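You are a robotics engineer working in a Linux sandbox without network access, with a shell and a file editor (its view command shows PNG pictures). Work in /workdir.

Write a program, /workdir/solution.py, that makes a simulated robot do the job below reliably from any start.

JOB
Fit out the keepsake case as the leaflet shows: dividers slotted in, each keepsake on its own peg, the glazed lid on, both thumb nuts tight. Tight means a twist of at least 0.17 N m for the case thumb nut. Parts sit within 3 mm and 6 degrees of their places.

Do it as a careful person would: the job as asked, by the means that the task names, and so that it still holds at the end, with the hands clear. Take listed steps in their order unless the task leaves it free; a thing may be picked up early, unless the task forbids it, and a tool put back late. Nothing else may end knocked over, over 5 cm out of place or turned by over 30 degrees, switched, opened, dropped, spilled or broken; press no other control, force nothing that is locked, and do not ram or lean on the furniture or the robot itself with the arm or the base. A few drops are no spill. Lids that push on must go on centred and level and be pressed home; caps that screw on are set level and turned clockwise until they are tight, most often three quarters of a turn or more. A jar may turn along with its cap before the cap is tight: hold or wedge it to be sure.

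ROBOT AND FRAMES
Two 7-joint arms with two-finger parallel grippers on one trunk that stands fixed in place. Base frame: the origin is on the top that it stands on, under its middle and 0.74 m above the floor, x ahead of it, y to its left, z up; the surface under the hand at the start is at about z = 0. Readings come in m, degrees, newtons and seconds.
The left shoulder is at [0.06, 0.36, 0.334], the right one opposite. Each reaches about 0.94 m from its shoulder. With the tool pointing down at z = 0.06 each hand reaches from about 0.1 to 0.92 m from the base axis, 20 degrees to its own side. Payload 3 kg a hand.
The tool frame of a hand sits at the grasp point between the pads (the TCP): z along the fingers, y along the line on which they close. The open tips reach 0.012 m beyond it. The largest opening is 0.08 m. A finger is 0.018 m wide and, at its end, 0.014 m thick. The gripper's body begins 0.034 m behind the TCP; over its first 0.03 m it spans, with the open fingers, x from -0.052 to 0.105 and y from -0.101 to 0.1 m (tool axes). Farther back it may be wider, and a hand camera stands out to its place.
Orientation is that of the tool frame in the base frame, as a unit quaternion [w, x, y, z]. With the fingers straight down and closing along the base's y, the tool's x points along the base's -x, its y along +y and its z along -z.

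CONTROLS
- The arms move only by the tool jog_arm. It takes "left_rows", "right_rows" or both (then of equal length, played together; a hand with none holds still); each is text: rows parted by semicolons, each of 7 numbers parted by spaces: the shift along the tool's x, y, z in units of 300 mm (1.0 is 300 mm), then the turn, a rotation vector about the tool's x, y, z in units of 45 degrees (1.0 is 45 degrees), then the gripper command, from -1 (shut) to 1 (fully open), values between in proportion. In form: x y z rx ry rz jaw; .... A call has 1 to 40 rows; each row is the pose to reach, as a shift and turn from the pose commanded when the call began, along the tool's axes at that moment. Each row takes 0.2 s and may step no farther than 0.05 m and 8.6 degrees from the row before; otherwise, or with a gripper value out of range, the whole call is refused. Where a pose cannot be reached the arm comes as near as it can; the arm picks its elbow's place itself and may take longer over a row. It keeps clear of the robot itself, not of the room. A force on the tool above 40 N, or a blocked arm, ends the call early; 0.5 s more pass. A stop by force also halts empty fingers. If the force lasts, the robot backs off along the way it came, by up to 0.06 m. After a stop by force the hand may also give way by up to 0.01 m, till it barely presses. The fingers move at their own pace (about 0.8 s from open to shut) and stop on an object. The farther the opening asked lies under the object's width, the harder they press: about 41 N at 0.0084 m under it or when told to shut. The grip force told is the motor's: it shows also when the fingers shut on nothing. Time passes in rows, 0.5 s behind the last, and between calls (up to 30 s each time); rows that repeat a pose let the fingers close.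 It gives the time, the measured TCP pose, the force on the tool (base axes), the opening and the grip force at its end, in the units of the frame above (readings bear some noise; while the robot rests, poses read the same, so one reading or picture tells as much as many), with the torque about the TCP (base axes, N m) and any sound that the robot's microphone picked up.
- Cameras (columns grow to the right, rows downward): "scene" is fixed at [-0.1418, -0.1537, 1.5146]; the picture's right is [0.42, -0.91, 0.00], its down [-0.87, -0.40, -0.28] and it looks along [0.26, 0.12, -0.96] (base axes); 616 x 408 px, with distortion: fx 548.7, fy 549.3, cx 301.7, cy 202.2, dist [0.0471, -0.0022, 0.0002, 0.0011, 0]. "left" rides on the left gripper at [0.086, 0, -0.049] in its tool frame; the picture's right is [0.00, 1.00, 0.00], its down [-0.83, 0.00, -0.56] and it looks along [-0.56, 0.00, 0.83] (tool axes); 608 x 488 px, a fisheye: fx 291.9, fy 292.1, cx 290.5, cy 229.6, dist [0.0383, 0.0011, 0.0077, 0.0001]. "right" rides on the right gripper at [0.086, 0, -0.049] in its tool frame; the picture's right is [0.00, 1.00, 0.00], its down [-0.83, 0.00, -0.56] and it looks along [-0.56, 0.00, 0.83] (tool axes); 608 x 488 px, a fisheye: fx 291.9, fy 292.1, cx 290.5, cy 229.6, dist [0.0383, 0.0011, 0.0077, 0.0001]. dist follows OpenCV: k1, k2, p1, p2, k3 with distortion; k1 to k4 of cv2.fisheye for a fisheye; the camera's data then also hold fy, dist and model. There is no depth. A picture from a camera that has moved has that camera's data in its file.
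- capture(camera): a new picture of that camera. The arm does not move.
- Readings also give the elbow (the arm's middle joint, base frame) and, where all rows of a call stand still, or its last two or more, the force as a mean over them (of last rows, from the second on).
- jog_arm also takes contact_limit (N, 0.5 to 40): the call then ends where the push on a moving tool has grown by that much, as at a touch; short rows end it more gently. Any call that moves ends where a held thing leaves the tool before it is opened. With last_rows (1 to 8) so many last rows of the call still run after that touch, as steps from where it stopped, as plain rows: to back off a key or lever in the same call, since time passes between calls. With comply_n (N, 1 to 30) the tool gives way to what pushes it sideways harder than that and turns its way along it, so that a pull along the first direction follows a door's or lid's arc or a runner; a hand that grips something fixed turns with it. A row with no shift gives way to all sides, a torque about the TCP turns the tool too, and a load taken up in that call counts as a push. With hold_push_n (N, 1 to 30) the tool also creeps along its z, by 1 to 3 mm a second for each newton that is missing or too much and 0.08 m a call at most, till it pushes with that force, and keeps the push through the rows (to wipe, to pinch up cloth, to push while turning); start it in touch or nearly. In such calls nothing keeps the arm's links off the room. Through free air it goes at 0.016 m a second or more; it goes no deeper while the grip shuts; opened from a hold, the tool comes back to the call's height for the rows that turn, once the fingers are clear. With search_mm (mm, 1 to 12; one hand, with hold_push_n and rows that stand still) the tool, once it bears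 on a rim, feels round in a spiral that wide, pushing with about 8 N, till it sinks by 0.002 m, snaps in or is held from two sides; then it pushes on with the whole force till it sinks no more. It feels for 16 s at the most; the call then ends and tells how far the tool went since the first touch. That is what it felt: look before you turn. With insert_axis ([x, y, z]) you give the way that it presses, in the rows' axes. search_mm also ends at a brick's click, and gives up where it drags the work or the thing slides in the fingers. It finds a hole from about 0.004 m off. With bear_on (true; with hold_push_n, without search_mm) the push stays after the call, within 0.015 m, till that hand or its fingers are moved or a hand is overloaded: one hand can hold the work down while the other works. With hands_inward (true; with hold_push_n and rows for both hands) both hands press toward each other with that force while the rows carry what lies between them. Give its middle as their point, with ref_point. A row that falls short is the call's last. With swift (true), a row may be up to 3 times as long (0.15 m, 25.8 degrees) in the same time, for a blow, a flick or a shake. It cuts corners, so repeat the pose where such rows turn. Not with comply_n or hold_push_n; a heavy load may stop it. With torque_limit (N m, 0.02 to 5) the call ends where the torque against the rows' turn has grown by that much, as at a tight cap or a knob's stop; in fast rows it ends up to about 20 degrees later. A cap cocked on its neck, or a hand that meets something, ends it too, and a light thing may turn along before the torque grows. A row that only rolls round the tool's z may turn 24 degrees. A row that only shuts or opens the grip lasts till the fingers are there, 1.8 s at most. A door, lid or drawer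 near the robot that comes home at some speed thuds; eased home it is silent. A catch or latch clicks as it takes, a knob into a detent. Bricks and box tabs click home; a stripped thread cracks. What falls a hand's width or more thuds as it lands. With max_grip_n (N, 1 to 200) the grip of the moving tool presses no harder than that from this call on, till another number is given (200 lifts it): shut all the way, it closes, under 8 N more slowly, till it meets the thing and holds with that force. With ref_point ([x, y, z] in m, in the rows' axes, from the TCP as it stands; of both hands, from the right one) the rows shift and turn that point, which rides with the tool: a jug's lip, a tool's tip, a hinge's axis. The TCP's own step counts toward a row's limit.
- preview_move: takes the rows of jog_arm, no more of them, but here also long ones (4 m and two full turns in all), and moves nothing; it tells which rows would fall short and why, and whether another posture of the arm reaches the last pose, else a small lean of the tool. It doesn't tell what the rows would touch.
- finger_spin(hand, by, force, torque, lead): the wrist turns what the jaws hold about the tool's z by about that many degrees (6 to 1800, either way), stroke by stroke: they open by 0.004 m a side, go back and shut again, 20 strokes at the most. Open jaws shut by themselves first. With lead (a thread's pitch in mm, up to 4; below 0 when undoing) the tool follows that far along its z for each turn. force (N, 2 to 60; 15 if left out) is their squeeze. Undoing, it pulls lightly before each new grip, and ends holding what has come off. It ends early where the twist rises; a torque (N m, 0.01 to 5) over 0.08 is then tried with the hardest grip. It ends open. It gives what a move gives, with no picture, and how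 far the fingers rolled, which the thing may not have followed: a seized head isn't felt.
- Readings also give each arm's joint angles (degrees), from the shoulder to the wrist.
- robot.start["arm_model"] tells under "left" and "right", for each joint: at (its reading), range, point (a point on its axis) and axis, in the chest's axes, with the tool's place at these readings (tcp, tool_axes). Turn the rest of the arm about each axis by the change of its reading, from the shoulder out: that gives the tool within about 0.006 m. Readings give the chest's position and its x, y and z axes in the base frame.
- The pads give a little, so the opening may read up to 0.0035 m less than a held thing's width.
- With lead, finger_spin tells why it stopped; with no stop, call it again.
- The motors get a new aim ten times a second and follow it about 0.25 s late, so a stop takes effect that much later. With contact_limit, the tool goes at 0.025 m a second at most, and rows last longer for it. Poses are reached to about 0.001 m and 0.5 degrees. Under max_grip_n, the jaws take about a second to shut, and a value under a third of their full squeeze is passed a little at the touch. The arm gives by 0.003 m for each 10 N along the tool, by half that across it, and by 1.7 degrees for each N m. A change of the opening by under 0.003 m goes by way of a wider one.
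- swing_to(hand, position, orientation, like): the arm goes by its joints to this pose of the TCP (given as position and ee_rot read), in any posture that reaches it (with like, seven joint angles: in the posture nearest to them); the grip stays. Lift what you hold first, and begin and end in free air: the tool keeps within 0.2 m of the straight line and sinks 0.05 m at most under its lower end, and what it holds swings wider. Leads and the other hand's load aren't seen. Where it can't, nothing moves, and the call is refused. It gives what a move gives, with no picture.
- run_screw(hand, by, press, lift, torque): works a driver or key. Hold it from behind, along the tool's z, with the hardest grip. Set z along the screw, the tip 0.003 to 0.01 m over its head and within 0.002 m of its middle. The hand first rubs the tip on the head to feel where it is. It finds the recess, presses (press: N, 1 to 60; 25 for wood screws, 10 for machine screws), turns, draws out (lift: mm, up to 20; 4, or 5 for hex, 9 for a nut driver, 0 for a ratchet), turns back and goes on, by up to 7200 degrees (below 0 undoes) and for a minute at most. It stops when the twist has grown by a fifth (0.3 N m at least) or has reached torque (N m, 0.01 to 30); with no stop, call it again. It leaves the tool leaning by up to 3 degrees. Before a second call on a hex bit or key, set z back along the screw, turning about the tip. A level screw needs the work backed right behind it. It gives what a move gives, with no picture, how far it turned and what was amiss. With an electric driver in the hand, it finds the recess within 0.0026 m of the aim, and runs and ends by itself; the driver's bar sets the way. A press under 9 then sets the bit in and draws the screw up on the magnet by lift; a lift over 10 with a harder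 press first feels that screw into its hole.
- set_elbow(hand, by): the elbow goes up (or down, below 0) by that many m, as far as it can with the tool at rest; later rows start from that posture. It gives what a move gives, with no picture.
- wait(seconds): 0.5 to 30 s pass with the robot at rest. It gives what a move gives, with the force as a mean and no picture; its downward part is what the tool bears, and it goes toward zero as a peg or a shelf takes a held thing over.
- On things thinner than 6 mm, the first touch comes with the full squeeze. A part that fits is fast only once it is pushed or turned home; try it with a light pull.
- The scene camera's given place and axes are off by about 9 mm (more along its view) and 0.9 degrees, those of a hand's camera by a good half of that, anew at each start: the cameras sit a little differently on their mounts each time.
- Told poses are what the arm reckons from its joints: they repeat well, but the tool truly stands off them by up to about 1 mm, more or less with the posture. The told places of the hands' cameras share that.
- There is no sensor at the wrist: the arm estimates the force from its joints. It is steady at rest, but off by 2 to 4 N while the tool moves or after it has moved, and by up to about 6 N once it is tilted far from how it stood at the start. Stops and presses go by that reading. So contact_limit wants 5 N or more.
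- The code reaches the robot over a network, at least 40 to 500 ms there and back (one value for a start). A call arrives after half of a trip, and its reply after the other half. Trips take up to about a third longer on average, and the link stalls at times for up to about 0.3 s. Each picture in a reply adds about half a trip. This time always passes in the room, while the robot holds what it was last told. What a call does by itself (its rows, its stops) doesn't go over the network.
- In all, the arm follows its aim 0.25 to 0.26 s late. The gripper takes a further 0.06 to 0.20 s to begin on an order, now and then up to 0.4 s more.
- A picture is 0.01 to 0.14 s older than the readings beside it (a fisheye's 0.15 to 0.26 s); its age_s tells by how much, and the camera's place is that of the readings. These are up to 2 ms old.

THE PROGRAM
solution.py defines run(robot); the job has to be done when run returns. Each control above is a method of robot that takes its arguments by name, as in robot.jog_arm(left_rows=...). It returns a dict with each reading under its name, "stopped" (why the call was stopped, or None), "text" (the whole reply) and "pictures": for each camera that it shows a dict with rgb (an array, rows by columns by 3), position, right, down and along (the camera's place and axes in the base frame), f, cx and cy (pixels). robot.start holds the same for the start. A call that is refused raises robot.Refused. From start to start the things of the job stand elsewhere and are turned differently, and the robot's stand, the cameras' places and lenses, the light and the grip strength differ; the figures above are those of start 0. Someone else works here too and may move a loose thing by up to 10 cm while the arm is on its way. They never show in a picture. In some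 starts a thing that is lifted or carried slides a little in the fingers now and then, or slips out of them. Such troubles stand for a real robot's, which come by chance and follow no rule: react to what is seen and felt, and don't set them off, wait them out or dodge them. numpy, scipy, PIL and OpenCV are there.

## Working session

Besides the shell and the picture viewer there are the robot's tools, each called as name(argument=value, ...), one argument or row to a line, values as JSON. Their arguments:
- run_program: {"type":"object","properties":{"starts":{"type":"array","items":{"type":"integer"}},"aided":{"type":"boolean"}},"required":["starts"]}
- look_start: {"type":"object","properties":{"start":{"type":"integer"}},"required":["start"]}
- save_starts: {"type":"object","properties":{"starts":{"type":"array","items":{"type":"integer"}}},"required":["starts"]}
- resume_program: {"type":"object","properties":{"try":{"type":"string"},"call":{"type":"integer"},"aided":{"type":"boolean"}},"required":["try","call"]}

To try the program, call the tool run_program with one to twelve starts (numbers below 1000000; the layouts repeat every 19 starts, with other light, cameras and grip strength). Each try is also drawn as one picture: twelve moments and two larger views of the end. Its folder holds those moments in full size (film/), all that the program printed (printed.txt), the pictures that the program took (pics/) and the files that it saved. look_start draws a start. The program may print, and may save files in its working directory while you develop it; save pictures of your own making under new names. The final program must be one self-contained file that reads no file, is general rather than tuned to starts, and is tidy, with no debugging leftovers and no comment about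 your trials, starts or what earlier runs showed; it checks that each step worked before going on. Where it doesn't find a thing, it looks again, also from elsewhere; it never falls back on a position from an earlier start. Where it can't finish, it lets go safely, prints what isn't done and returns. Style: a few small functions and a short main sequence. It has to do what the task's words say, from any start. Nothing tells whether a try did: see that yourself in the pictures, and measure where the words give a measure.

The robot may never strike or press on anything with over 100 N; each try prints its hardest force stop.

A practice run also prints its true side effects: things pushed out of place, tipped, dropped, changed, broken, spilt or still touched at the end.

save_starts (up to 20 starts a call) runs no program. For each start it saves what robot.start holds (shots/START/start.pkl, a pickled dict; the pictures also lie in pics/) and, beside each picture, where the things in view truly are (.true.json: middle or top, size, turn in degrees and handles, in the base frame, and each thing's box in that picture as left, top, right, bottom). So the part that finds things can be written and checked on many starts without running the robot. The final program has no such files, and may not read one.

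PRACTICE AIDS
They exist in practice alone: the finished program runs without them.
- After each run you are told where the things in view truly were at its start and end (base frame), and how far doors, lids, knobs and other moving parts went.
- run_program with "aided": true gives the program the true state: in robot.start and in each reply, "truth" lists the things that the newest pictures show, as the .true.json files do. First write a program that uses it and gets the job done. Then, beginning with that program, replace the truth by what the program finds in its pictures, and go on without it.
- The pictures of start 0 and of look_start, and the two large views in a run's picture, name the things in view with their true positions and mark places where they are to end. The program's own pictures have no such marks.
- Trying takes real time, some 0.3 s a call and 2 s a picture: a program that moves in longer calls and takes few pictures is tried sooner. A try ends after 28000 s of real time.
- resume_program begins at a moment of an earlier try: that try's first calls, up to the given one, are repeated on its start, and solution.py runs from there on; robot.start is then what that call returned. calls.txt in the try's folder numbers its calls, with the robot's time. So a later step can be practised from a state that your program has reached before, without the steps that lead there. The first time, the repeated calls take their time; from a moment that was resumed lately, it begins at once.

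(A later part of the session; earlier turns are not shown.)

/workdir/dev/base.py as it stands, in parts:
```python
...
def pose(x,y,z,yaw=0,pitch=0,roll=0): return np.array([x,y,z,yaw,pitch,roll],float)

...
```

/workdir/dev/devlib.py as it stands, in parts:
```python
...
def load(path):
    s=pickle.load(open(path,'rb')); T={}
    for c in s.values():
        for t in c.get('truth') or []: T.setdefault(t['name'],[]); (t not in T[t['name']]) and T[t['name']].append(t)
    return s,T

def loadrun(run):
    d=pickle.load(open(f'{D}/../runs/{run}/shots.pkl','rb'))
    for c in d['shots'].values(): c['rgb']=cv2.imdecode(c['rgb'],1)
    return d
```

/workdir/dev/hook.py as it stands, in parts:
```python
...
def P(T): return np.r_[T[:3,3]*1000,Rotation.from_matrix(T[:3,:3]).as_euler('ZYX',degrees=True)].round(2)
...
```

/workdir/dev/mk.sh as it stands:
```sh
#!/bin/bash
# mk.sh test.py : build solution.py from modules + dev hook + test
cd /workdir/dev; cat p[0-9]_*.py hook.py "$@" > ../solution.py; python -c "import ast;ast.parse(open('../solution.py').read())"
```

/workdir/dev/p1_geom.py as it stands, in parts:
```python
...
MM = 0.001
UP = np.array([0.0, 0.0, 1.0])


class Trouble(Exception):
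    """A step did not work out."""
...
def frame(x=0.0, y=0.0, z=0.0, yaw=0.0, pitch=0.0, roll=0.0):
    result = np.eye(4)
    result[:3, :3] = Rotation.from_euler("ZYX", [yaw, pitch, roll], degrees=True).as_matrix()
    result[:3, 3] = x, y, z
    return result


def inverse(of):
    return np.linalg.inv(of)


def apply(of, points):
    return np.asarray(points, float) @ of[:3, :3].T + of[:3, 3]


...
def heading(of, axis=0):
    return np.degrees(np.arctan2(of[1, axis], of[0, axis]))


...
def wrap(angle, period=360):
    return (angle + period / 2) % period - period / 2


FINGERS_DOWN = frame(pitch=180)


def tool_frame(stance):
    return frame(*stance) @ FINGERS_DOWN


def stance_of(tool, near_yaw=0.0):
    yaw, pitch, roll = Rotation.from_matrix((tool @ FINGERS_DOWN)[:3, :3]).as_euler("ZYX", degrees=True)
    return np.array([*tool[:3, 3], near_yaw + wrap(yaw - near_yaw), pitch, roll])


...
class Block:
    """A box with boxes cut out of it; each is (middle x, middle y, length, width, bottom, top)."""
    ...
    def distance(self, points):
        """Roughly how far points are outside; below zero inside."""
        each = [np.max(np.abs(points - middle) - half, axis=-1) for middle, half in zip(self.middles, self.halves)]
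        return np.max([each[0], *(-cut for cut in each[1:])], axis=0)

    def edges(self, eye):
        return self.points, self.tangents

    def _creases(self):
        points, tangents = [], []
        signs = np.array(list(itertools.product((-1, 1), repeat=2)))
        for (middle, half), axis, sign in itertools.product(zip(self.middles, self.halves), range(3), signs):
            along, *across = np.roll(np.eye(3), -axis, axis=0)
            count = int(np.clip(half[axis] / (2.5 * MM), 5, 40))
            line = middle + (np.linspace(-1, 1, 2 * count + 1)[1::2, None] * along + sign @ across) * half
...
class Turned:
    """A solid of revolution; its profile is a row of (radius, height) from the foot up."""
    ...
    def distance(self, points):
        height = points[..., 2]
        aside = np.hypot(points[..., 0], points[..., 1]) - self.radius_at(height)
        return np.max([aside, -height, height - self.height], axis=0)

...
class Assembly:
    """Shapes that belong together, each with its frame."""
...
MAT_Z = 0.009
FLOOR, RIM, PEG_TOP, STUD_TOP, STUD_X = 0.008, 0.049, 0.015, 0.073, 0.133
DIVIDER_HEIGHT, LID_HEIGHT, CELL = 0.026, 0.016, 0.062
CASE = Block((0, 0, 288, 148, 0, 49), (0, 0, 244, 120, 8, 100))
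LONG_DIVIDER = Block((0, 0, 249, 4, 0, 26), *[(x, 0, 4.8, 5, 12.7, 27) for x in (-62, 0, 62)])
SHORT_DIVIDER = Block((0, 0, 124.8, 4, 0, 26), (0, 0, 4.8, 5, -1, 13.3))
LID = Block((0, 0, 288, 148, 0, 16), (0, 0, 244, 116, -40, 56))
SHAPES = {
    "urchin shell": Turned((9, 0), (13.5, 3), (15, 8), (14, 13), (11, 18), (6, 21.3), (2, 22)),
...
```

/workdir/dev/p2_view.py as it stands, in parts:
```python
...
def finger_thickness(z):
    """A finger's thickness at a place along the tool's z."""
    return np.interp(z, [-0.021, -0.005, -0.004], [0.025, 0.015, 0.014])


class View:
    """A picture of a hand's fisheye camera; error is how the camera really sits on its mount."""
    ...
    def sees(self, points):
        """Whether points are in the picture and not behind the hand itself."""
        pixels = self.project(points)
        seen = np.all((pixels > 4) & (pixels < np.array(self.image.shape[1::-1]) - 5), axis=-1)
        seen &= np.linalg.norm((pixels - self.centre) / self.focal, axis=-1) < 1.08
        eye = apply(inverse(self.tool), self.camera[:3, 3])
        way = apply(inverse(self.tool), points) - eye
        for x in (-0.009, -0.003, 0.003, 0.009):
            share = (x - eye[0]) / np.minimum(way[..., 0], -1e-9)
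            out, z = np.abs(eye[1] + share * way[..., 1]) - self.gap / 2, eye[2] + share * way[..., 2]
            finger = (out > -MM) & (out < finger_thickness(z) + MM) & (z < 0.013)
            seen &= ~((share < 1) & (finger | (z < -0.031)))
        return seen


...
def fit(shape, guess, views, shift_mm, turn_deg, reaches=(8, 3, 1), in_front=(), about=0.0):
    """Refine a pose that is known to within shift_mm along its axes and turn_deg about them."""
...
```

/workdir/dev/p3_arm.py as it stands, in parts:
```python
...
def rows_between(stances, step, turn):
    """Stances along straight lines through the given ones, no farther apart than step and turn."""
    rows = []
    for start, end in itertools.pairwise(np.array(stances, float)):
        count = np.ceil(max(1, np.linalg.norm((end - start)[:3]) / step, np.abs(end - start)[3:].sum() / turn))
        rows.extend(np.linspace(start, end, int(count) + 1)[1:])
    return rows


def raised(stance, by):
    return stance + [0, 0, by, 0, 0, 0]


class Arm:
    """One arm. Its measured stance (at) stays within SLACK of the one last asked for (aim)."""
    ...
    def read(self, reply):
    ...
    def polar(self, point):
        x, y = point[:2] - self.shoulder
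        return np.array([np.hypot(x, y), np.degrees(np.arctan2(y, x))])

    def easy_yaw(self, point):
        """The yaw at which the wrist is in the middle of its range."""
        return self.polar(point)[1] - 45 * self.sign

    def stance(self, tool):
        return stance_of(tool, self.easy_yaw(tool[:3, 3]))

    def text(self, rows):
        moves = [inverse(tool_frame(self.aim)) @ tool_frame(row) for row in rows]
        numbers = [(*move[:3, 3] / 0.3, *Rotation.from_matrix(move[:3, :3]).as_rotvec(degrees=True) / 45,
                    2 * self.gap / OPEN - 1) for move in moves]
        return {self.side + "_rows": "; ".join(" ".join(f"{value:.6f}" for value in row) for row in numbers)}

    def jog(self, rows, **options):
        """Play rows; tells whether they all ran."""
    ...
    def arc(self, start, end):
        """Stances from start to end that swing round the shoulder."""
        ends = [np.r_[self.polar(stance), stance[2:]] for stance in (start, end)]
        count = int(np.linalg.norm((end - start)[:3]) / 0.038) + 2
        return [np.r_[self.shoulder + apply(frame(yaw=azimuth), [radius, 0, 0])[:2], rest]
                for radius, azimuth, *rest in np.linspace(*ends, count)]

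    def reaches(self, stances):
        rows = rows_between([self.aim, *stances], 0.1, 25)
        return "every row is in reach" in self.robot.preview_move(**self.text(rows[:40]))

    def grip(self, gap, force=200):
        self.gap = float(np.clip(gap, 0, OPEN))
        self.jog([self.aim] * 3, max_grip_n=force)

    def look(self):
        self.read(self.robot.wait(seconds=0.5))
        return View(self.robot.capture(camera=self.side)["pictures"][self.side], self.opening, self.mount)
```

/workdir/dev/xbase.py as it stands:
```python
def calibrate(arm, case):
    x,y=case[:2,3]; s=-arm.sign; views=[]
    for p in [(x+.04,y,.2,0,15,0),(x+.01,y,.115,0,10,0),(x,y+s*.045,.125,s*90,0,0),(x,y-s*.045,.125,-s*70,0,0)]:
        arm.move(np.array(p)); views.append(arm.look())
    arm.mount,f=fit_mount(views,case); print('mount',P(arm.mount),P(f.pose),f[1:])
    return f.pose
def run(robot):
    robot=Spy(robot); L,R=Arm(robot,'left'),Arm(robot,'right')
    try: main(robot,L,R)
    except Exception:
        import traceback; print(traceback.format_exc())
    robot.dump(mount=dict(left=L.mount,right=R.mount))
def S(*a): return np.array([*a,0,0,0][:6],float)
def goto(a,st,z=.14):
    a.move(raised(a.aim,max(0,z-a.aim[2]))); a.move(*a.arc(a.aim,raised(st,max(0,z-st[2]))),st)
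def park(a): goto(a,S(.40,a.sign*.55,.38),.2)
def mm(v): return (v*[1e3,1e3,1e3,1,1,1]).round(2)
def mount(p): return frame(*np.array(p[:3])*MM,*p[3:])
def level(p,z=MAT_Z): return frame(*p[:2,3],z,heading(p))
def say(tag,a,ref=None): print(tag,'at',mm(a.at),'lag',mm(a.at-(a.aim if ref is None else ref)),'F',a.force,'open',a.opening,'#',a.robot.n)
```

```bash
cd /workdir/dev; python - <<'E'
s=open('p1_geom.py').read()
s=s.replace('''FINGERS_DOWN = frame(pitch=180)
''','''def level(of, z):
    return frame(*of[:2, 3], z, heading(of))


FINGERS_DOWN = frame(pitch=180)
''')
s=s.replace('''    def edges(self, eye):
        return self.points, self.tangents
''','''    def edges(self, eye):
        return self.points, self.tangents

    def skin(self, spacing=0.005):
        """Points on the faces of the uncut box."""
        middle, half = self.middles[0], self.halves[0]
        steps = np.array(list(itertools.product(*(np.linspace(-1, 1, int(2 * h / spacing) + 2) for h in half))))
        return middle + half * steps[np.abs(steps).max(1) == 1]
''')
s=s.replace('''    def edges(self, eye):
        """Points on the outline as seen from eye, with the outline's direction."""
        turn = np.radians(np.arange(0, 360, 6))
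        spokes = np.c_[np.cos(turn), np.sin(turn), 0 * turn]
        points = [radius * spokes + height * UP for radius, height in zip(self.radii, self.heights)]
        tangents = [np.cross(UP, spokes)] * len(points)
''','''    def skin(self):
        return np.vstack([radius * SPOKES[::5] + height * UP for radius, height in zip(self.radii, self.heights)])

    def edges(self, eye):
        """Points on the outline as seen from eye, with the outline's direction."""
        points = [radius * SPOKES + height * UP for radius, height in zip(self.radii, self.heights)]
        tangents = [np.cross(UP, SPOKES)] * len(points)
''')
s=s.replace('''UP = np.array([0.0, 0.0, 1.0])
''','''UP = np.array([0.0, 0.0, 1.0])
SPOKES = np.array([[np.cos(angle), np.sin(angle), 0] for angle in np.radians(np.arange(0, 360, 6))])
''')
s=s.replace("0.008, 0.049, 0.015, 0.073, 0.133","0.008, 0.049, 0.0155, 0.073, 0.133")
s=s.replace('''SHAPES = {''','''STUDS = Assembly(*[(Turned((3, 49), (3, 73)), frame(x)) for x in (-STUD_X, STUD_X)])
MAT = Block((0, 0, 350, 700, 0, 9))
LEAFLET = Block((100, 0, 200, 420, 0, 323))
ARM_BASE = Assembly((Turned((78, 0), (72, 140), (65, 200), (130, 280), (130, 420)), frame()),
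                    (Block((-80, 0, 150, 190, 0, 120)), frame()))
MAST = Assembly((Turned((52, 0), (52, 30), (25, 31), (25, 600)), frame(-0.02)), (Block((-20, 0, 120, 50, 0, 115)), frame()))
SHAPES = {''')
open('p1_geom.py','w').write(s)
s=open('p2_view.py').read()
s=s.replace("np.interp(z, [-0.021, -0.005, -0.004], [0.025, 0.015, 0.014])","np.interp(z, [-0.021, -0.005], [0.0236, 0.013])").replace("finger_thickness(z) + MM)","finger_thickness(z) + 3 * MM)")
open('p2_view.py','w').write(s)
E
sed -i '/^def level/d' xbase.py
cat > p4_bench.py <<'E'


# ---------------------------------------------------------------- the bench and the room on it

HAND_BODY = np.vstack([Block(box).skin(spacing * MM) for *box, spacing in [
    (0, 0, 26, 202, -35, -34, 5), (0, 0, 48, 202, -105, -45, 12), (19, 0, 142, 36, -40, -39, 6),
    (26, 0, 158, 36, -100, -55, 12), (0, 0, 110, 110, -260, -105, 25)]])
Move = namedtuple("Move", "cost arm stances plan")


def hand_points(gap):
    fingers = [(x, side * (gap / 2 + out * finger_thickness(z)), z) for z in np.linspace(-0.033, 0.012, 16)
               for x in (-0.009, 0, 0.009) for side in (-1, 1) for out in (0, 0.5, 1)]
    return np.vstack([fingers, HAND_BODY])


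class Thing:
    """A loose thing; its pose is None while nobody knows where it is."""

    def __init__(self, name, shape, seat=None):
        self.name, self.shape, self.seat = name, shape, seat
        self.pose, self.seated = None, False


class Bench:
    """Both arms and all that stands on the table. One arm works at a time; the other is parked."""

    def __init__(self, robot, parts):
        self.robot, self.parts = robot, parts
        self.arms = [Arm(robot, "right"), Arm(robot, "left")]
        self.arm = self.arms[0]
        self.case, self.mat = Thing("case", CASE), None
        self.fixtures = [(MAST, frame()), *[(ARM_BASE, frame(*arm.shoulder)) for arm in self.arms]]
        self.load, self.in_hand = None, None

    def place_case(self, pose):
        self.case.pose = pose
        for part in self.parts:
            if part.seated:
                part.pose = pose @ part.seat

    def obstacles(self, without=None):
        things = [thing for thing in (self.case, *self.parts) if thing.pose is not None]
        studs = [] if self.case.pose is None else [(STUDS, self.case.pose)]
        return self.fixtures + studs + [(thing.shape, thing.pose) for thing in things if thing not in (without, self.load)]

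    def ground(self, points):
        """The height of the mat or the table under points."""
        if self.mat is None:
            return MAT_Z
        return MAT_Z * np.all(np.abs(apply(inverse(self.mat), points)[..., :2]) < MAT.halves[0, :2], axis=-1)

    def room(self, points, without=None):
        """How far points stay from all that stands about; below zero if they touch it or the ground."""
        if np.any(points[:, 2] < self.ground(points) + 0.4 * MM):
            return -1.0
        return min(shape.distance(apply(inverse(pose), points)).min() for shape, pose in self.obstacles(without))

    def route(self, arm, stance):
        """The lowest roomy way for the hand and its load to go up, over, and down to stance."""
        points = hand_points(arm.gap)[::2]
        if self.load:
            points = np.vstack([points, apply(self.in_hand, self.load.shape.skin())])
        ways = []
        for height, turn_first in itertools.product((0.12, 0.16, 0.22, 0.29, 0.36), (None, True, False)):
            start, end = (raised(at, max(0, height - at[2])) for at in (arm.aim, stance))
            bend = start if turn_first is None else np.r_[start[:3], end[3:]] if turn_first else np.r_[end[:3], start[3:]]
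            way = arm.arc(start, bend) + arm.arc(bend, end)
            passed = np.vstack([apply(tool_frame(row), points) for row in rows_between(way, 0.05, 15)])
            ways.append((self.room(passed), way + [stance]))
            if ways[-1][0] > 0.015:
                break
        return max(ways, key=lambda way: way[0])[1]

    def travel(self, stance):
        self.arm.move(*self.route(self.arm, stance))

    def park(self):
        self.travel(np.array([0.40, 0.55 * self.arm.sign, 0.38, 0, 0, 0]))

    def use(self, arm):
        if arm is not self.arm:
            self.park()
            self.arm = arm

    def choose(self, options, arms=None):
        """Of options (cost, tool frames to pass, plan), go to the start of the best one that an arm can do."""
        moves = []
        for (cost, tools, plan), arm in itertools.product(options, arms or self.arms):
            stances = [arm.stance(tool) for tool in tools]
            strain = max(arm.strain(stance) for stance in stances)
            moves.append(Move(cost + strain + 0.7 * (arm is not self.arm), arm, stances, plan))
        for move in sorted((move for move in moves if move.cost < 50), key=lambda move: move.cost)[:40]:
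            self.use(move.arm)
            route = self.route(move.arm, move.stances[0])
            if move.arm.reaches(route + move.stances):
                move.arm.move(*route)
                return move
        raise Trouble("no hand finds room to get there")

    def cramp(self, tools, gap, without=None, least=MM):
        """A cost for how tight it gets for the hand at these tool frames."""
        points = hand_points(gap)
        room = self.room(np.vstack([apply(tool, points) for tool in tools]), without)
        return 4 * np.exp(-room / 0.006) if room > least else np.inf
E
python - <<'E'
s=open('p3_arm.py').read()
s=s.replace('''    def text(self, rows):''','''    def strain(self, stance):
        """A cost for how near a stance is to the limits of reach and of the wrist."""
        wrist = apply(tool_frame(stance), [0, 0, -0.21])
        radius, twist = self.polar(wrist)[0], abs(stance[3] - self.easy_yaw(stance))
        if twist > 152 or not 0.24 < radius < 0.82:
            return np.inf
        return (twist / 110) ** 4 + 30 * max(0, 0.32 - radius, radius - 0.7)

    def text(self, rows):''')
s=s.replace('''        rows = rows_between([self.aim, *stances], 0.1, 25)
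        return "every row is in reach" in self.robot.preview_move(**self.text(rows[:40]))''','''        rows = rows_between([self.aim, *stances], 0.04, 12)
        rows = [rows[index] for index in np.unique(np.linspace(0, len(rows) - 1, 40).round().astype(int))]
        return "every row is in reach" in self.robot.preview_move(**self.text(rows))''')
s=s.replace('''        count = np.ceil(max(1, np.linalg.norm((end - start)[:3]) / step, np.abs(end - start)[3:].sum() / turn))
        rows.extend(np.linspace(start, end, int(count) + 1)[1:])
    return rows''','''        count = np.ceil(max(np.linalg.norm((end - start)[:3]) / step, np.abs(end - start)[3:].sum() / turn) - 1e-6)
        rows.extend(np.linspace(start, end, int(count) + 1)[1:])
    return rows or [stances[-1]]''')
open('p3_arm.py','w').write(s)
E
cat > x5.py <<'E'
NAMES=list(SHAPES)
GRIP=dict(zip(NAMES,np.array([22.5,24,35,33,34,32,31,27,13.5])*MM))
def setup(robot,L,R):
    parts=[Thing('long',LONG_DIVIDER,frame(z=FLOOR))]+[Thing('short',SHORT_DIVIDER,frame(x,0,FLOOR,90)) for x in (-.062,.062,0)]
    for p in parts: p.seated=True
    for i,n in enumerate(NAMES[:8]): parts.append(Thing(n,SHAPES[n],frame((i%4-1.5)*CELL,(.5-i//4)*CELL,FLOOR)))
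    parts.append(Thing('lid',LID,frame(z=RIM))); parts+=[Thing('thumb nut',SHAPES['thumb nut'],frame(s*STUD_X,0,RIM+LID_HEIGHT)) for s in (1,-1)]
    for p,q in zip(parts[4:],[(.271,-.251,0),(.385,-.061,.009),(.131,.072,0),(.297,-.053,.009),(.472,-.221,.009),(.402,-.107,.009),(.176,-.193,.009),(.115,-.097,0),(.368,.452,.009,-50),(.453,-.095,.009),(.4,-.189,.009)]): p.pose=frame(*q)
    b=Bench(robot,parts); b.arms=[R,L]; b.arm=R; b.mat=frame(.347,.115); b.fixtures.append((LEAFLET,frame(.5325,.115,.005,0,30)))
    R.mount=mount([3.27,-2.87,-3.75,-0.6,0.37,0.22]); L.mount=mount([-1.06,-2.2,7.81,0.4,-0.11,-0.41]); b.place_case(frame(.407,.115,.009,-90)); return b
def pick(b,p,force=20):
    h=GRIP[p.name]; gap=2*p.shape.radius+.014; opts=[]; t0=time.time()
    for yaw in range(0,360,15):
        g=p.pose@frame(z=h,yaw=yaw)@FINGERS_DOWN; tools=[g@frame(z=-.11),g@frame(z=-.04),g]
        opts.append((b.cramp(tools,gap,p),tools,inverse(g)@p.pose))
    for a in b.arms: a.gap=gap
    m=b.choose(opts); a=b.arm; vs=[]
    for back in (None,.04,0):
        if back is not None: a.move(a.stance(p.pose@inverse(m.plan)@frame(z=-back)),step=.02)
        vs.append(a.look()); f=fit(p.shape,p.pose,vs,(2,2,1),(.1,.1,.01)); p.pose=f.pose
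        print(p.name,a.side,'yaw %.0f cost %.1f'%(a.aim[3],m.cost),P(f.pose)[:3],'%.2f'%f.support,'shot',len(b.robot.shots)-1)
    held=inverse(vs[-1].tool)@p.pose; held[1,3]=0
    a.grip(0,force); a.grip(0,force); b.load,b.in_hand=p,held
    a.move(raised(a.aim,.02),step=.005); say('held',a); print('   grip',b.robot.last[a.side+'_grip_force'],'in hand',P(held)[:3])
def inhand(b,v,tag=''):
    p=b.load; f=fit(p.shape,v.tool@b.in_hand,[v],(.7,.7,.7),(2,2,.01),(4,1),about=GRIP[p.name]-.005)
    print('   in-hand',tag,P(inverse(b.in_hand)@inverse(v.tool)@f.pose),'%.2f'%f.support,f.count,'shot',len(b.robot.shots)-1); return f.pose
def drop_to(a,goal,above):
    a.move(raised(goal,above),step=.01); a.jog(rows_between([a.aim,raised(goal,-.002)],.001,8),contact_limit=7); return (a.at[2]-goal[2])*1e3
def place(b,p,trials):
    a=b.arm; opts=[]; gap=a.opening+.0035
    for yaw in range(0,360,15):
        for roll in (0,-3,3,-5,5) if p.name in('urchin shell','painted egg') else (0,):
            seat=p.seat@frame(yaw=yaw,roll=roll,z=.01*abs(np.radians(roll)))@frame(yaw=-heading(FINGERS_DOWN@b.in_hand))
            t=b.case.pose@seat@inverse(b.in_hand); room=b.room(apply(t,hand_points(gap)))
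            opts.append((4-min(room*1e3,5)*1.5+abs(roll)*.05,[frame(z=.05)@t,t],(seat,room,roll)))
    m=b.choose(opts,[a]); seat=m.plan[0]; print('   place yaw %.0f room %.1f roll %d'%(m.stances[1][3],m.plan[1]*1e3,m.plan[2]))
    v=a.look(); pose=inhand(b,v)
    c=fit(CASE,level(b.case.pose,MAT_Z),[v],(2,2,.7),(.15,.15,.5),in_front=[(p.shape,pose)]+[(q.shape,q.pose) for q in b.parts if q.seated]); print('   case',P(c.pose),c[1:])
    goal=a.stance(c.pose@seat@inverse(b.in_hand)@inverse(v.tool)@a.tool)
    for d in trials:
        off=np.r_[tool_frame(goal)[:3,:3]@np.array([d[0],d[1],0])*MM,0,0,0]; off[2]=0
        z=drop_to(a,goal+off,.011); print('   offset',d,'height left %.1f'%z,'F',a.force,'lag',mm(a.at-goal-off)[:2])
        if d is not trials[-1]: a.move(raised(goal+off,.011),step=.005)
    inhand(b,a.look(),'down')
    a.grip(a.opening+.0035); say('   released',a); b.load=None; p.seated=True; b.place_case(level(c.pose,MAT_Z))
    a.move(raised(a.aim,.02),step=.005); a.move(raised(a.aim,.04)); a.grip(.04); v=a.look()
    print('   truth',[(t['centre'],t['tilt'],t['foot_top_z']) for t in b.robot.truth[p.name]],P(p.pose)[:2],b.robot.truth['keepsake case'][0]['centre'],'shot',len(b.robot.shots)-1)
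def main(robot,L,R):
    robot.loud=True; b=setup(robot,L,R)
    for p in b.parts[4:12]:
        print('=====',p.name,robot.n); pick(b,p)
        place(b,p,{'thread reel':[(1.5,0),(2.5,0),(-2,0),(0,2),(0,0)],'chess pawn':[(0,1.5),(0,-2.5),(-2.5,0),(0,0)],'toy lighthouse':[(0,2),(0,-2),(2,0),(-2,0),(0,0)]}.get(p.name,[(0,0)]))
    b.park()
E
./mk.sh xbase.py x5.py
```

```text
(no output)
```

resume_program(
  try="008_start0",
  call=147,
  aided=true,
)

```text
start 0: the program ran to its end; ended at 214 s after 14 calls; force stops 0; side effects: kc urchin is still touched; picture: runs/012_start0/film.png
truly, at the start (base frame, m): keepsake case middle [0.407, 0.115, 0.046], turned -90.0 degrees; long divider middle [0.289, 0.115, 0.022], turned -90.0 degrees; short divider middle [0.242, 0.195, 0.022], turned -90.0 degrees; short divider middle [0.242, 0.035, 0.022], turned -90.0 degrees; short divider middle [0.197, 0.115, 0.022], turned -90.0 degrees; urchin shell middle [0.271, -0.251, 0.011], turned 7.0 degrees; pine cone middle [0.385, -0.061, 0.028], turned -73.0 degrees; thread reel middle [0.131, 0.072, 0.016], turned 82.0 degrees; table bell middle [0.297, -0.053, 0.027], turned -177.0 degrees; bottle cork middle [0.472, -0.221, 0.027], turned -78.0 degrees; chess pawn middle [0.402, -0.107, 0.028], turned -66.0 degrees; toy lighthouse middle [0.176, -0.193, 0.028], turned -145.0 degrees; painted egg middle [0.115, -0.097, 0.017], turned 172.0 degrees; glazed case lid middle [0.368, 0.452, 0.017], turned -50.0 degrees; case thumb nut middle [0.453, -0.095, 0.014], turned 23.0 degrees; case thumb nut middle [0.4, -0.189, 0.014], turned -60.0 degrees
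truly, at the end (base frame, m): keepsake case middle [0.407, 0.115, 0.046], turned -90.0 degrees; long divider middle [0.407, 0.115, 0.03], turned -90.0 degrees; short divider middle [0.407, 0.177, 0.03], turned 180.0 degrees; short divider middle [0.408, 0.053, 0.03], turned -180.0 degrees; short divider middle [0.407, 0.115, 0.03], turned -180.0 degrees; urchin shell middle [0.27, -0.251, 0.011], turned 13.0 degrees; pine cone middle [0.385, -0.061, 0.028], turned -72.0 degrees; thread reel middle [0.131, 0.072, 0.016], turned 82.0 degrees; bottle cork middle [0.472, -0.221, 0.027], turned -78.0 degrees; chess pawn middle [0.402, -0.107, 0.028], turned -66.0 degrees; toy lighthouse middle [0.176, -0.193, 0.028], turned -145.0 degrees; painted egg middle [0.115, -0.097, 0.017], turned 172.0 degrees; glazed case lid middle [0.368, 0.452, 0.017], turned -49.0 degrees; case thumb nut middle [0.453, -0.095, 0.014], turned 23.0 degrees; case thumb nut middle [0.4, -0.189, 0.014], turned -60.0 degrees; keepsake project board middle [0.347, 0.115, 0.01], turned -90.0 degrees
===== urchin shell 0
urchin shell left yaw -90 cost 0.7 [ 271.39 -250.24    0.75] 0.58 shot 0
urchin shell left yaw -90 cost 0.7 [ 271.12 -249.46    3.07] 0.64 shot 1
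urchin shell left yaw -90 cost 0.7 [ 271.23 -249.23    2.75] 0.60 shot 2
   #14 jog_arm t=214 stopped in row 3 (left hand): the held thing left the tool; the commanded pose is now the measured one ['stopped in row 3 (left hand): the held thing left the tool; the commanded pose is now the measured one']
Traceback (most recent call last):
  File "solution.py", line 581, in run
    try: main(robot,L,R)
         ~~~~^^^^^^^^^^^
  File "solution.py", line 643, in main
    print('=====',p.name,robot.n); pick(b,p)
                                   ~~~~^^^^^
  File "solution.py", line 615, in pick
    a.move(raised(a.aim,.02),step=.005); say('held',a); print('   grip',b.robot.last[a.side+'_grip_force'],'in hand',P(held)[:3])
    ~~~~~~^^^^^^^^^^^^^^^^^^^^^^^^^^^^^
  File "solution.py", line 417, in move
    raise Trouble(f"the {self.side} hand did not get through")
<run_path>.Trouble: the left hand did not get through
```

```bash
cd /workdir; cat > dev/pr.sh <<'E'
#!/bin/bash
d=${1:-$(ls -d /workdir/runs/* | tail -1)}; [ -d "$d" ] || d=/workdir/runs/$1
sed "s/np.float64//g; s/'size': [^]]*\], //g; s/'name': //g; s/  */ /g" $d/printed.txt | cut -c1-${2:-230}
E
chmod +x dev/pr.sh; dev/pr.sh
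```

```text
===== urchin shell 0
urchin shell left yaw -90 cost 0.7 [ 271.39 -250.24 0.75] 0.58 shot 0
urchin shell left yaw -90 cost 0.7 [ 271.12 -249.46 3.07] 0.64 shot 1
urchin shell left yaw -90 cost 0.7 [ 271.23 -249.23 2.75] 0.60 shot 2
 #14 jog_arm t=214 stopped in row 3 (left hand): the held thing left the tool; the commanded pose is now the measured one ['stopped in row 3 (left hand): the held thing left the tool; the commanded pose is now the measured one']
Traceback (most recent call last):
 File "solution.py", line 581, in run
 try: main(robot,L,R)
 ~~~~^^^^^^^^^^^
 File "solution.py", line 643, in main
 print('=====',p.name,robot.n); pick(b,p)
 ~~~~^^^^^
 File "solution.py", line 615, in pick
 a.move(raised(a.aim,.02),step=.005); say('held',a); print(' grip',b.robot.last[a.side+'_grip_force'],'in hand',P(held)[:3])
 ~~~~~~^^^^^^^^^^^^^^^^^^^^^^^^^^^^^
 File "solution.py", line 417, in move
 raise Trouble(f"the {self.side} hand did not get through")
<run_path>.Trouble: the left hand did not get through
```

```bash
cd /workdir/dev; sed '/^def main/,$d' x5.py > x5lib.py; cat > x6.py <<'E'
def main(robot,L,R):
    b=setup(robot,L,R); index={}
    for p in [b.parts[i] for i in (5,6,7,8,9,13,4,10,11)]:
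        used=[]
        for k in range(2):
            opts=[]
            for yaw in range(0,360,15):
                if any(abs(wrap(yaw-u))<100 for u in used): continue
                g=p.pose@frame(z=.028,yaw=yaw)@FINGERS_DOWN; tools=[g@frame(x=-.05,z=-.07),g@frame(z=-.02),g]
                opts.append((b.cramp(tools,.07,None),tools,yaw))
            for a in b.arms: a.gap=.07
            try: m=b.choose(opts)
            except Trouble as e: print(p.name,e); continue
            used.append(m.plan); a=b.arm
            for st in (m.stances[0],m.stances[2]):
                a.move(st); a.look(); index.setdefault(p.name,[]).append(len(robot.shots)-1)
    print(index)
E
./mk.sh xbase.py x5lib.py x6.py
```

```text
(no output)
```

resume_program(
  try="008_start0",
  call=147,
  aided=true,
)

```text
start 0: the program ran to its end; ended at 196 s after 6 calls; force stops 1, the hardest at 40 N; side effects: kc case is still touched; picture: runs/013_start0/film.png
truly, at the start (base frame, m): keepsake case middle [0.407, 0.115, 0.046], turned -90.0 degrees; long divider middle [0.289, 0.115, 0.022], turned -90.0 degrees; short divider middle [0.242, 0.195, 0.022], turned -90.0 degrees; short divider middle [0.242, 0.035, 0.022], turned -90.0 degrees; short divider middle [0.197, 0.115, 0.022], turned -90.0 degrees; urchin shell middle [0.271, -0.251, 0.011], turned 7.0 degrees; pine cone middle [0.385, -0.061, 0.028], turned -73.0 degrees; thread reel middle [0.131, 0.072, 0.016], turned 82.0 degrees; table bell middle [0.297, -0.053, 0.027], turned -177.0 degrees; bottle cork middle [0.472, -0.221, 0.027], turned -78.0 degrees; chess pawn middle [0.402, -0.107, 0.028], turned -66.0 degrees; toy lighthouse middle [0.176, -0.193, 0.028], turned -145.0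 degrees; painted egg middle [0.115, -0.097, 0.017], turned 172.0 degrees; glazed case lid middle [0.368, 0.452, 0.017], turned -50.0 degrees; case thumb nut middle [0.453, -0.095, 0.014], turned 23.0 degrees; case thumb nut middle [0.4, -0.189, 0.014], turned -60.0 degrees
truly, at the end (base frame, m): keepsake case middle [0.407, 0.115, 0.045], turned -90.0 degrees; long divider middle [0.407, 0.115, 0.03], turned -90.0 degrees; short divider middle [0.407, 0.177, 0.03], turned 180.0 degrees; short divider middle [0.408, 0.053, 0.03], turned -180.0 degrees; short divider middle [0.407, 0.115, 0.03], turned -180.0 degrees; urchin shell middle [0.271, -0.251, 0.011], turned 7.0 degrees; pine cone middle [0.385, -0.061, 0.028], turned -72.0 degrees; thread reel middle [0.131, 0.072, 0.016], turned 82.0 degrees; table bell middle [0.297, -0.053, 0.027], turned -177.0 degrees; chess pawn middle [0.402, -0.107, 0.028], turned -66.0 degrees; toy lighthouse middle [0.176, -0.193, 0.028], turned -145.0 degrees; painted egg middle [0.115, -0.097, 0.017], turned 172.0 degrees; glazed case lid middle [0.368, 0.452, 0.017], turned -49.0 degrees; case thumb nut middle [0.453, -0.095, 0.014], turned 23.0 degrees; case thumb nut middle [0.4, -0.189, 0.014], turned -60.0 degrees; keepsake project board middle [0.347, 0.115, 0.01], turned -90.0 degrees
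   #6 jog_arm t=196 stopped in row 3 (right hand): the force on the tool passed its limit at 40 N (the readings are from after the stop); the commanded pose is now the measured one ['stopped in row 3 (right hand): the force on the tool passed its limit at 40 N (the readings are from after the stop); the commanded pose is now the measured one']
Traceback (most recent call last):
  File "solution.py", line 581, in run
    try: main(robot,L,R)
         ~~~~^^^^^^^^^^^
  File "solution.py", line 655, in main
    a.move(st); a.look(); index.setdefault(p.name,[]).append(len(robot.shots)-1)
    ~~~~~~^^^^
  File "solution.py", line 417, in move
    raise Trouble(f"the {self.side} hand did not get through")
<run_path>.Trouble: the right hand did not get through
```

```bash
cd /workdir; dev/pr.sh "" 500
```

```text
 #6 jog_arm t=196 stopped in row 3 (right hand): the force on the tool passed its limit at 40 N (the readings are from after the stop); the commanded pose is now the measured one ['stopped in row 3 (right hand): the force on the tool passed its limit at 40 N (the readings are from after the stop); the commanded pose is now the measured one']
Traceback (most recent call last):
 File "solution.py", line 581, in run
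 try: main(robot,L,R)
 ~~~~^^^^^^^^^^^
 File "solution.py", line 655, in main
 a.move(st); a.look(); index.setdefault(p.name,[]).append(len(robot.shots)-1)
 ~~~~~~^^^^
 File "solution.py", line 417, in move
 raise Trouble(f"the {self.side} hand did not get through")
<run_path>.Trouble: the right hand did not get through
```

```bash
cd /workdir/dev; cat ../runs/013_start0/calls.txt | tail -8; cat > t6.py <<'E'
from devlib import *
d=loadrun('013_start0'); 
for k,c in d['shots'].items():
    v=View(c,.07,np.eye(4)); print(k,c['call'],stance_of(v.tool))
st=stance_of(v.tool); case=frame(.407,.115,.009,-90)
g=frame(.385,-.061,.037,st[3])@FINGERS_DOWN
for share in np.linspace(0,1,9):
    T=g@frame(x=-.05*(1-share),z=-.07*(1-share))
    pts=apply(inverse(case)@T,hand_points(.07))
    print(share,T[:3,3],'stud top in tool',apply(inverse(T)@case,[STUD_X,0,STUD_TOP])*1e3,'room',CASE.distance(pts).min()*1e3,STUDS.distance(pts).min()*1e3)
E
python t6.py; ls ../runs/013_start0/film | tail -2
```

```text
146 186.4 s jog_arm
147 187.5 s wait
148 188.0 s preview_move
149 192.2 s jog_arm
150 193.0 s jog_arm
151 194.2 s wait
152 194.2 s capture
153 195.5 s jog_arm
0 5 [  0.3723  -0.0128   0.107  104.8093  -0.1258   0.1485]
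0.0 [ 0.3722 -0.0127  0.107 ] stud top in tool [ 14.0516 -32.2601  25.    ] room 37.00000000000002 13.000000000000025
0.125 [ 0.3738 -0.0187  0.0983] stud top in tool [  7.8016 -32.2601  16.25  ] room 28.25000000000001 4.250000000000018
0.25 [ 0.3754 -0.0247  0.0895] stud top in tool [  1.5516 -32.2601   7.5   ] room 19.500000000000018 0.14874081496002922
0.375 [ 0.377  -0.0308  0.0808] stud top in tool [ -4.6984 -32.2601  -1.25  ] room 10.750000000000016 2.100098541753238
0.5 [ 0.3786 -0.0368  0.072 ] stud top in tool [-10.9484 -32.2601 -10.    ] room 2.0000000000000155 0.36202247162143464
0.625 [ 0.3802 -0.0429  0.0633] stud top in tool [-17.1984 -32.2601 -18.75  ] room -6.749999999999999 5.644095387244477
0.75 [ 0.3818 -0.0489  0.0545] stud top in tool [-23.4484 -32.2601 -27.5   ] room -1.0547247862034703 7.451033695868696
0.875 [ 0.3834 -0.055   0.0457] stud top in tool [-29.6984 -32.2601 -36.25  ] room 3.2942973603918846 8.749999999999995
1.0 [ 0.385 -0.061  0.037] stud top in tool [-35.9484 -32.2601 -45.    ] room 8.320665668804905 9.218335357672972
10_196s.png
11_196s.png
```

View /workdir/runs/013_start0/film.png

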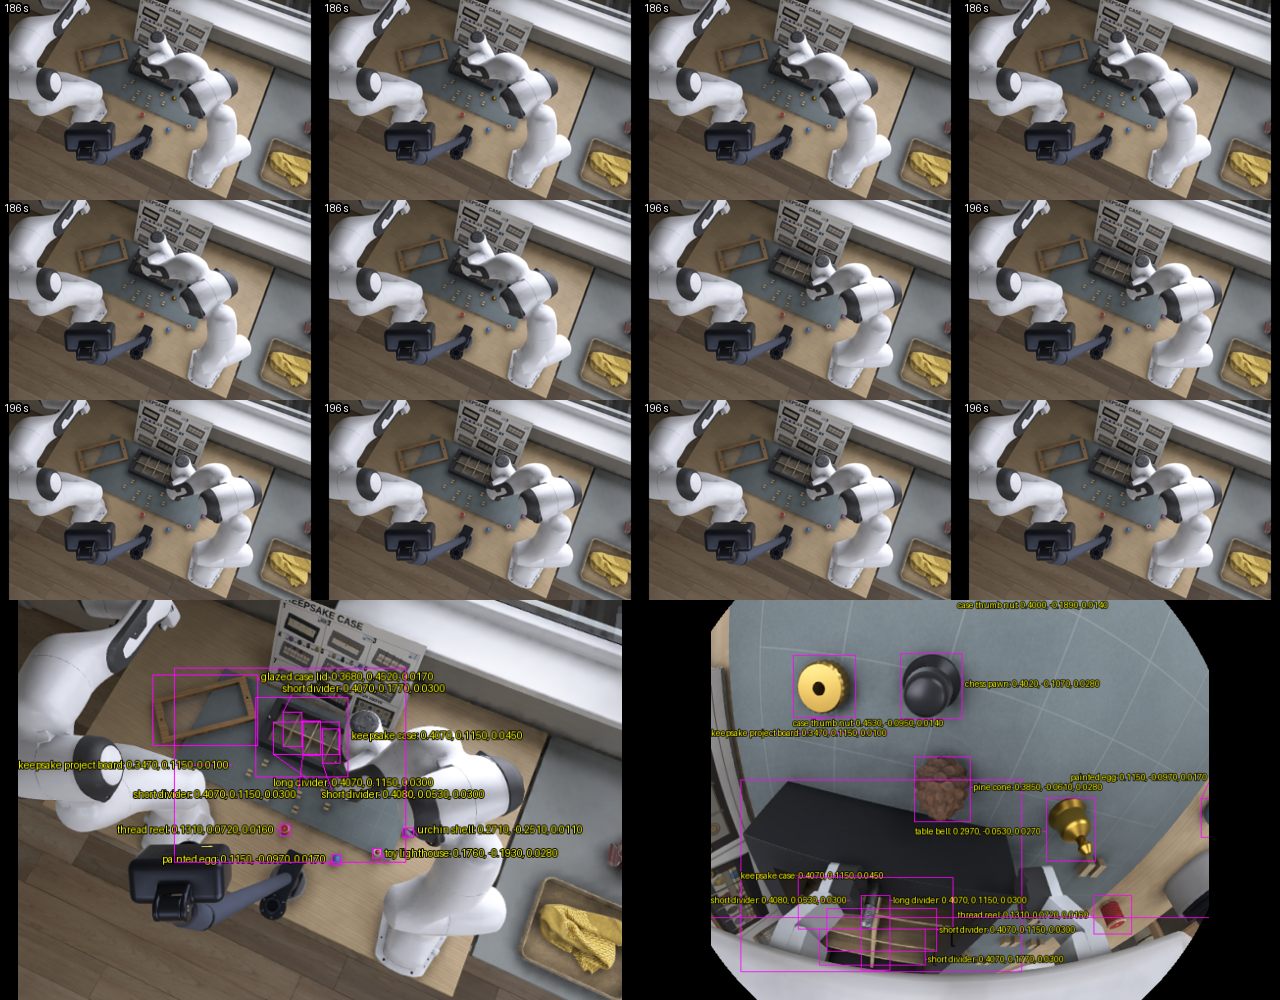

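```bash
cd /workdir/dev; cat > x6.py <<'E'
def main(robot,L,R):
    b=setup(robot,L,R); index={}
    for p in [b.parts[i] for i in (5,6,7,8,9,13,4,10,11)]:
        used=[]
        for k in range(2):
            opts=[]
            for yaw in range(0,360,15):
                if any(abs(wrap(yaw-u))<100 for u in used): continue
                g=p.pose@frame(z=.028,yaw=yaw)@FINGERS_DOWN; tools=[g@frame(x=-.05,z=-.07),g@frame(z=-.07),g]
                opts.append((b.cramp(tools+[g@frame(z=-z) for z in (.01,.02,.035,.05)],.07,None,.003),tools,yaw))
            for a in b.arms: a.gap=.07
            try: m=b.choose(opts)
            except Trouble as e: print(p.name,e); continue
            used.append(m.plan); a=b.arm
            for way in (m.stances[:1],m.stances[1:]):
                a.move(*way); a.look(); index.setdefault(p.name,[]).append(len(robot.shots)-1)
    print(index)
E
./mk.sh xbase.py x5lib.py x6.py
```

```text
(no output)
```

resume_program(
  try="008_start0",
  call=147,
  aided=true,
)

```text
start 0: the program ran to its end; ended at 401 s after 146 calls; force stops 0; side effects: none; picture: runs/014_start0/film.png
truly, at the start (base frame, m): keepsake case middle [0.407, 0.115, 0.046], turned -90.0 degrees; long divider middle [0.289, 0.115, 0.022], turned -90.0 degrees; short divider middle [0.242, 0.195, 0.022], turned -90.0 degrees; short divider middle [0.242, 0.035, 0.022], turned -90.0 degrees; short divider middle [0.197, 0.115, 0.022], turned -90.0 degrees; urchin shell middle [0.271, -0.251, 0.011], turned 7.0 degrees; pine cone middle [0.385, -0.061, 0.028], turned -73.0 degrees; thread reel middle [0.131, 0.072, 0.016], turned 82.0 degrees; table bell middle [0.297, -0.053, 0.027], turned -177.0 degrees; bottle cork middle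 [0.472, -0.221, 0.027], turned -78.0 degrees; chess pawn middle [0.402, -0.107, 0.028], turned -66.0 degrees; toy lighthouse middle [0.176, -0.193, 0.028], turned -145.0 degrees; painted egg middle [0.115, -0.097, 0.017], turned 172.0 degrees; glazed case lid middle [0.368, 0.452, 0.017], turned -50.0 degrees; case thumb nut middle [0.453, -0.095, 0.014], turned 23.0 degrees; case thumb nut middle [0.4, -0.189, 0.014], turned -60.0 degrees
truly, at the end (base frame, m): keepsake case middle [0.407, 0.115, 0.046], turned -90.0 degrees; long divider middle [0.407, 0.115, 0.03], turned -90.0 degrees; short divider middle [0.407, 0.177, 0.03], turned 180.0 degrees; short divider middle [0.408, 0.053, 0.03], turned -180.0 degrees; short divider middle [0.407, 0.115, 0.03], turned -180.0 degrees; urchin shell middle [0.271, -0.251, 0.011], turned 7.0 degrees; pine cone middle [0.385, -0.061, 0.028], turned -72.0 degrees; thread reel middle [0.131, 0.072, 0.016], turned 82.0 degrees; table bell middle [0.297, -0.053, 0.027], turned -177.0 degrees; bottle cork middle [0.472, -0.221, 0.027], turned -78.0 degrees; chess pawn middle [0.402, -0.107, 0.028], turned -66.0 degrees; toy lighthouse middle [0.176, -0.193, 0.028], turned -145.0 degrees; painted egg middle [0.115, -0.097, 0.017], turned 172.0 degrees; glazed case lid middle [0.368, 0.452, 0.017], turned -49.0 degrees; case thumb nut middle [0.453, -0.095, 0.014], turned 23.0 degrees; case thumb nut middle [0.4, -0.189, 0.014], turned -60.0 degrees
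toy lighthouse no hand finds room to get there
toy lighthouse no hand finds room to get there
{'pine cone': [0, 1, 2, 3], 'thread reel': [4, 5, 6, 7], 'table bell': [8, 9, 10, 11], 'bottle cork': [12, 13, 14, 15], 'chess pawn': [16, 17, 18, 19], 'thumb nut': [20, 21, 22, 23], 'urchin shell': [24, 25, 26, 27], 'painted egg': [28, 29, 30, 31]}
```

```bash
cd /workdir; dev/pr.sh "" 500
```

```text
toy lighthouse no hand finds room to get there
toy lighthouse no hand finds room to get there
{'pine cone': [0, 1, 2, 3], 'thread reel': [4, 5, 6, 7], 'table bell': [8, 9, 10, 11], 'bottle cork': [12, 13, 14, 15], 'chess pawn': [16, 17, 18, 19], 'thumb nut': [20, 21, 22, 23], 'urchin shell': [24, 25, 26, 27], 'painted egg': [28, 29, 30, 31]}
```

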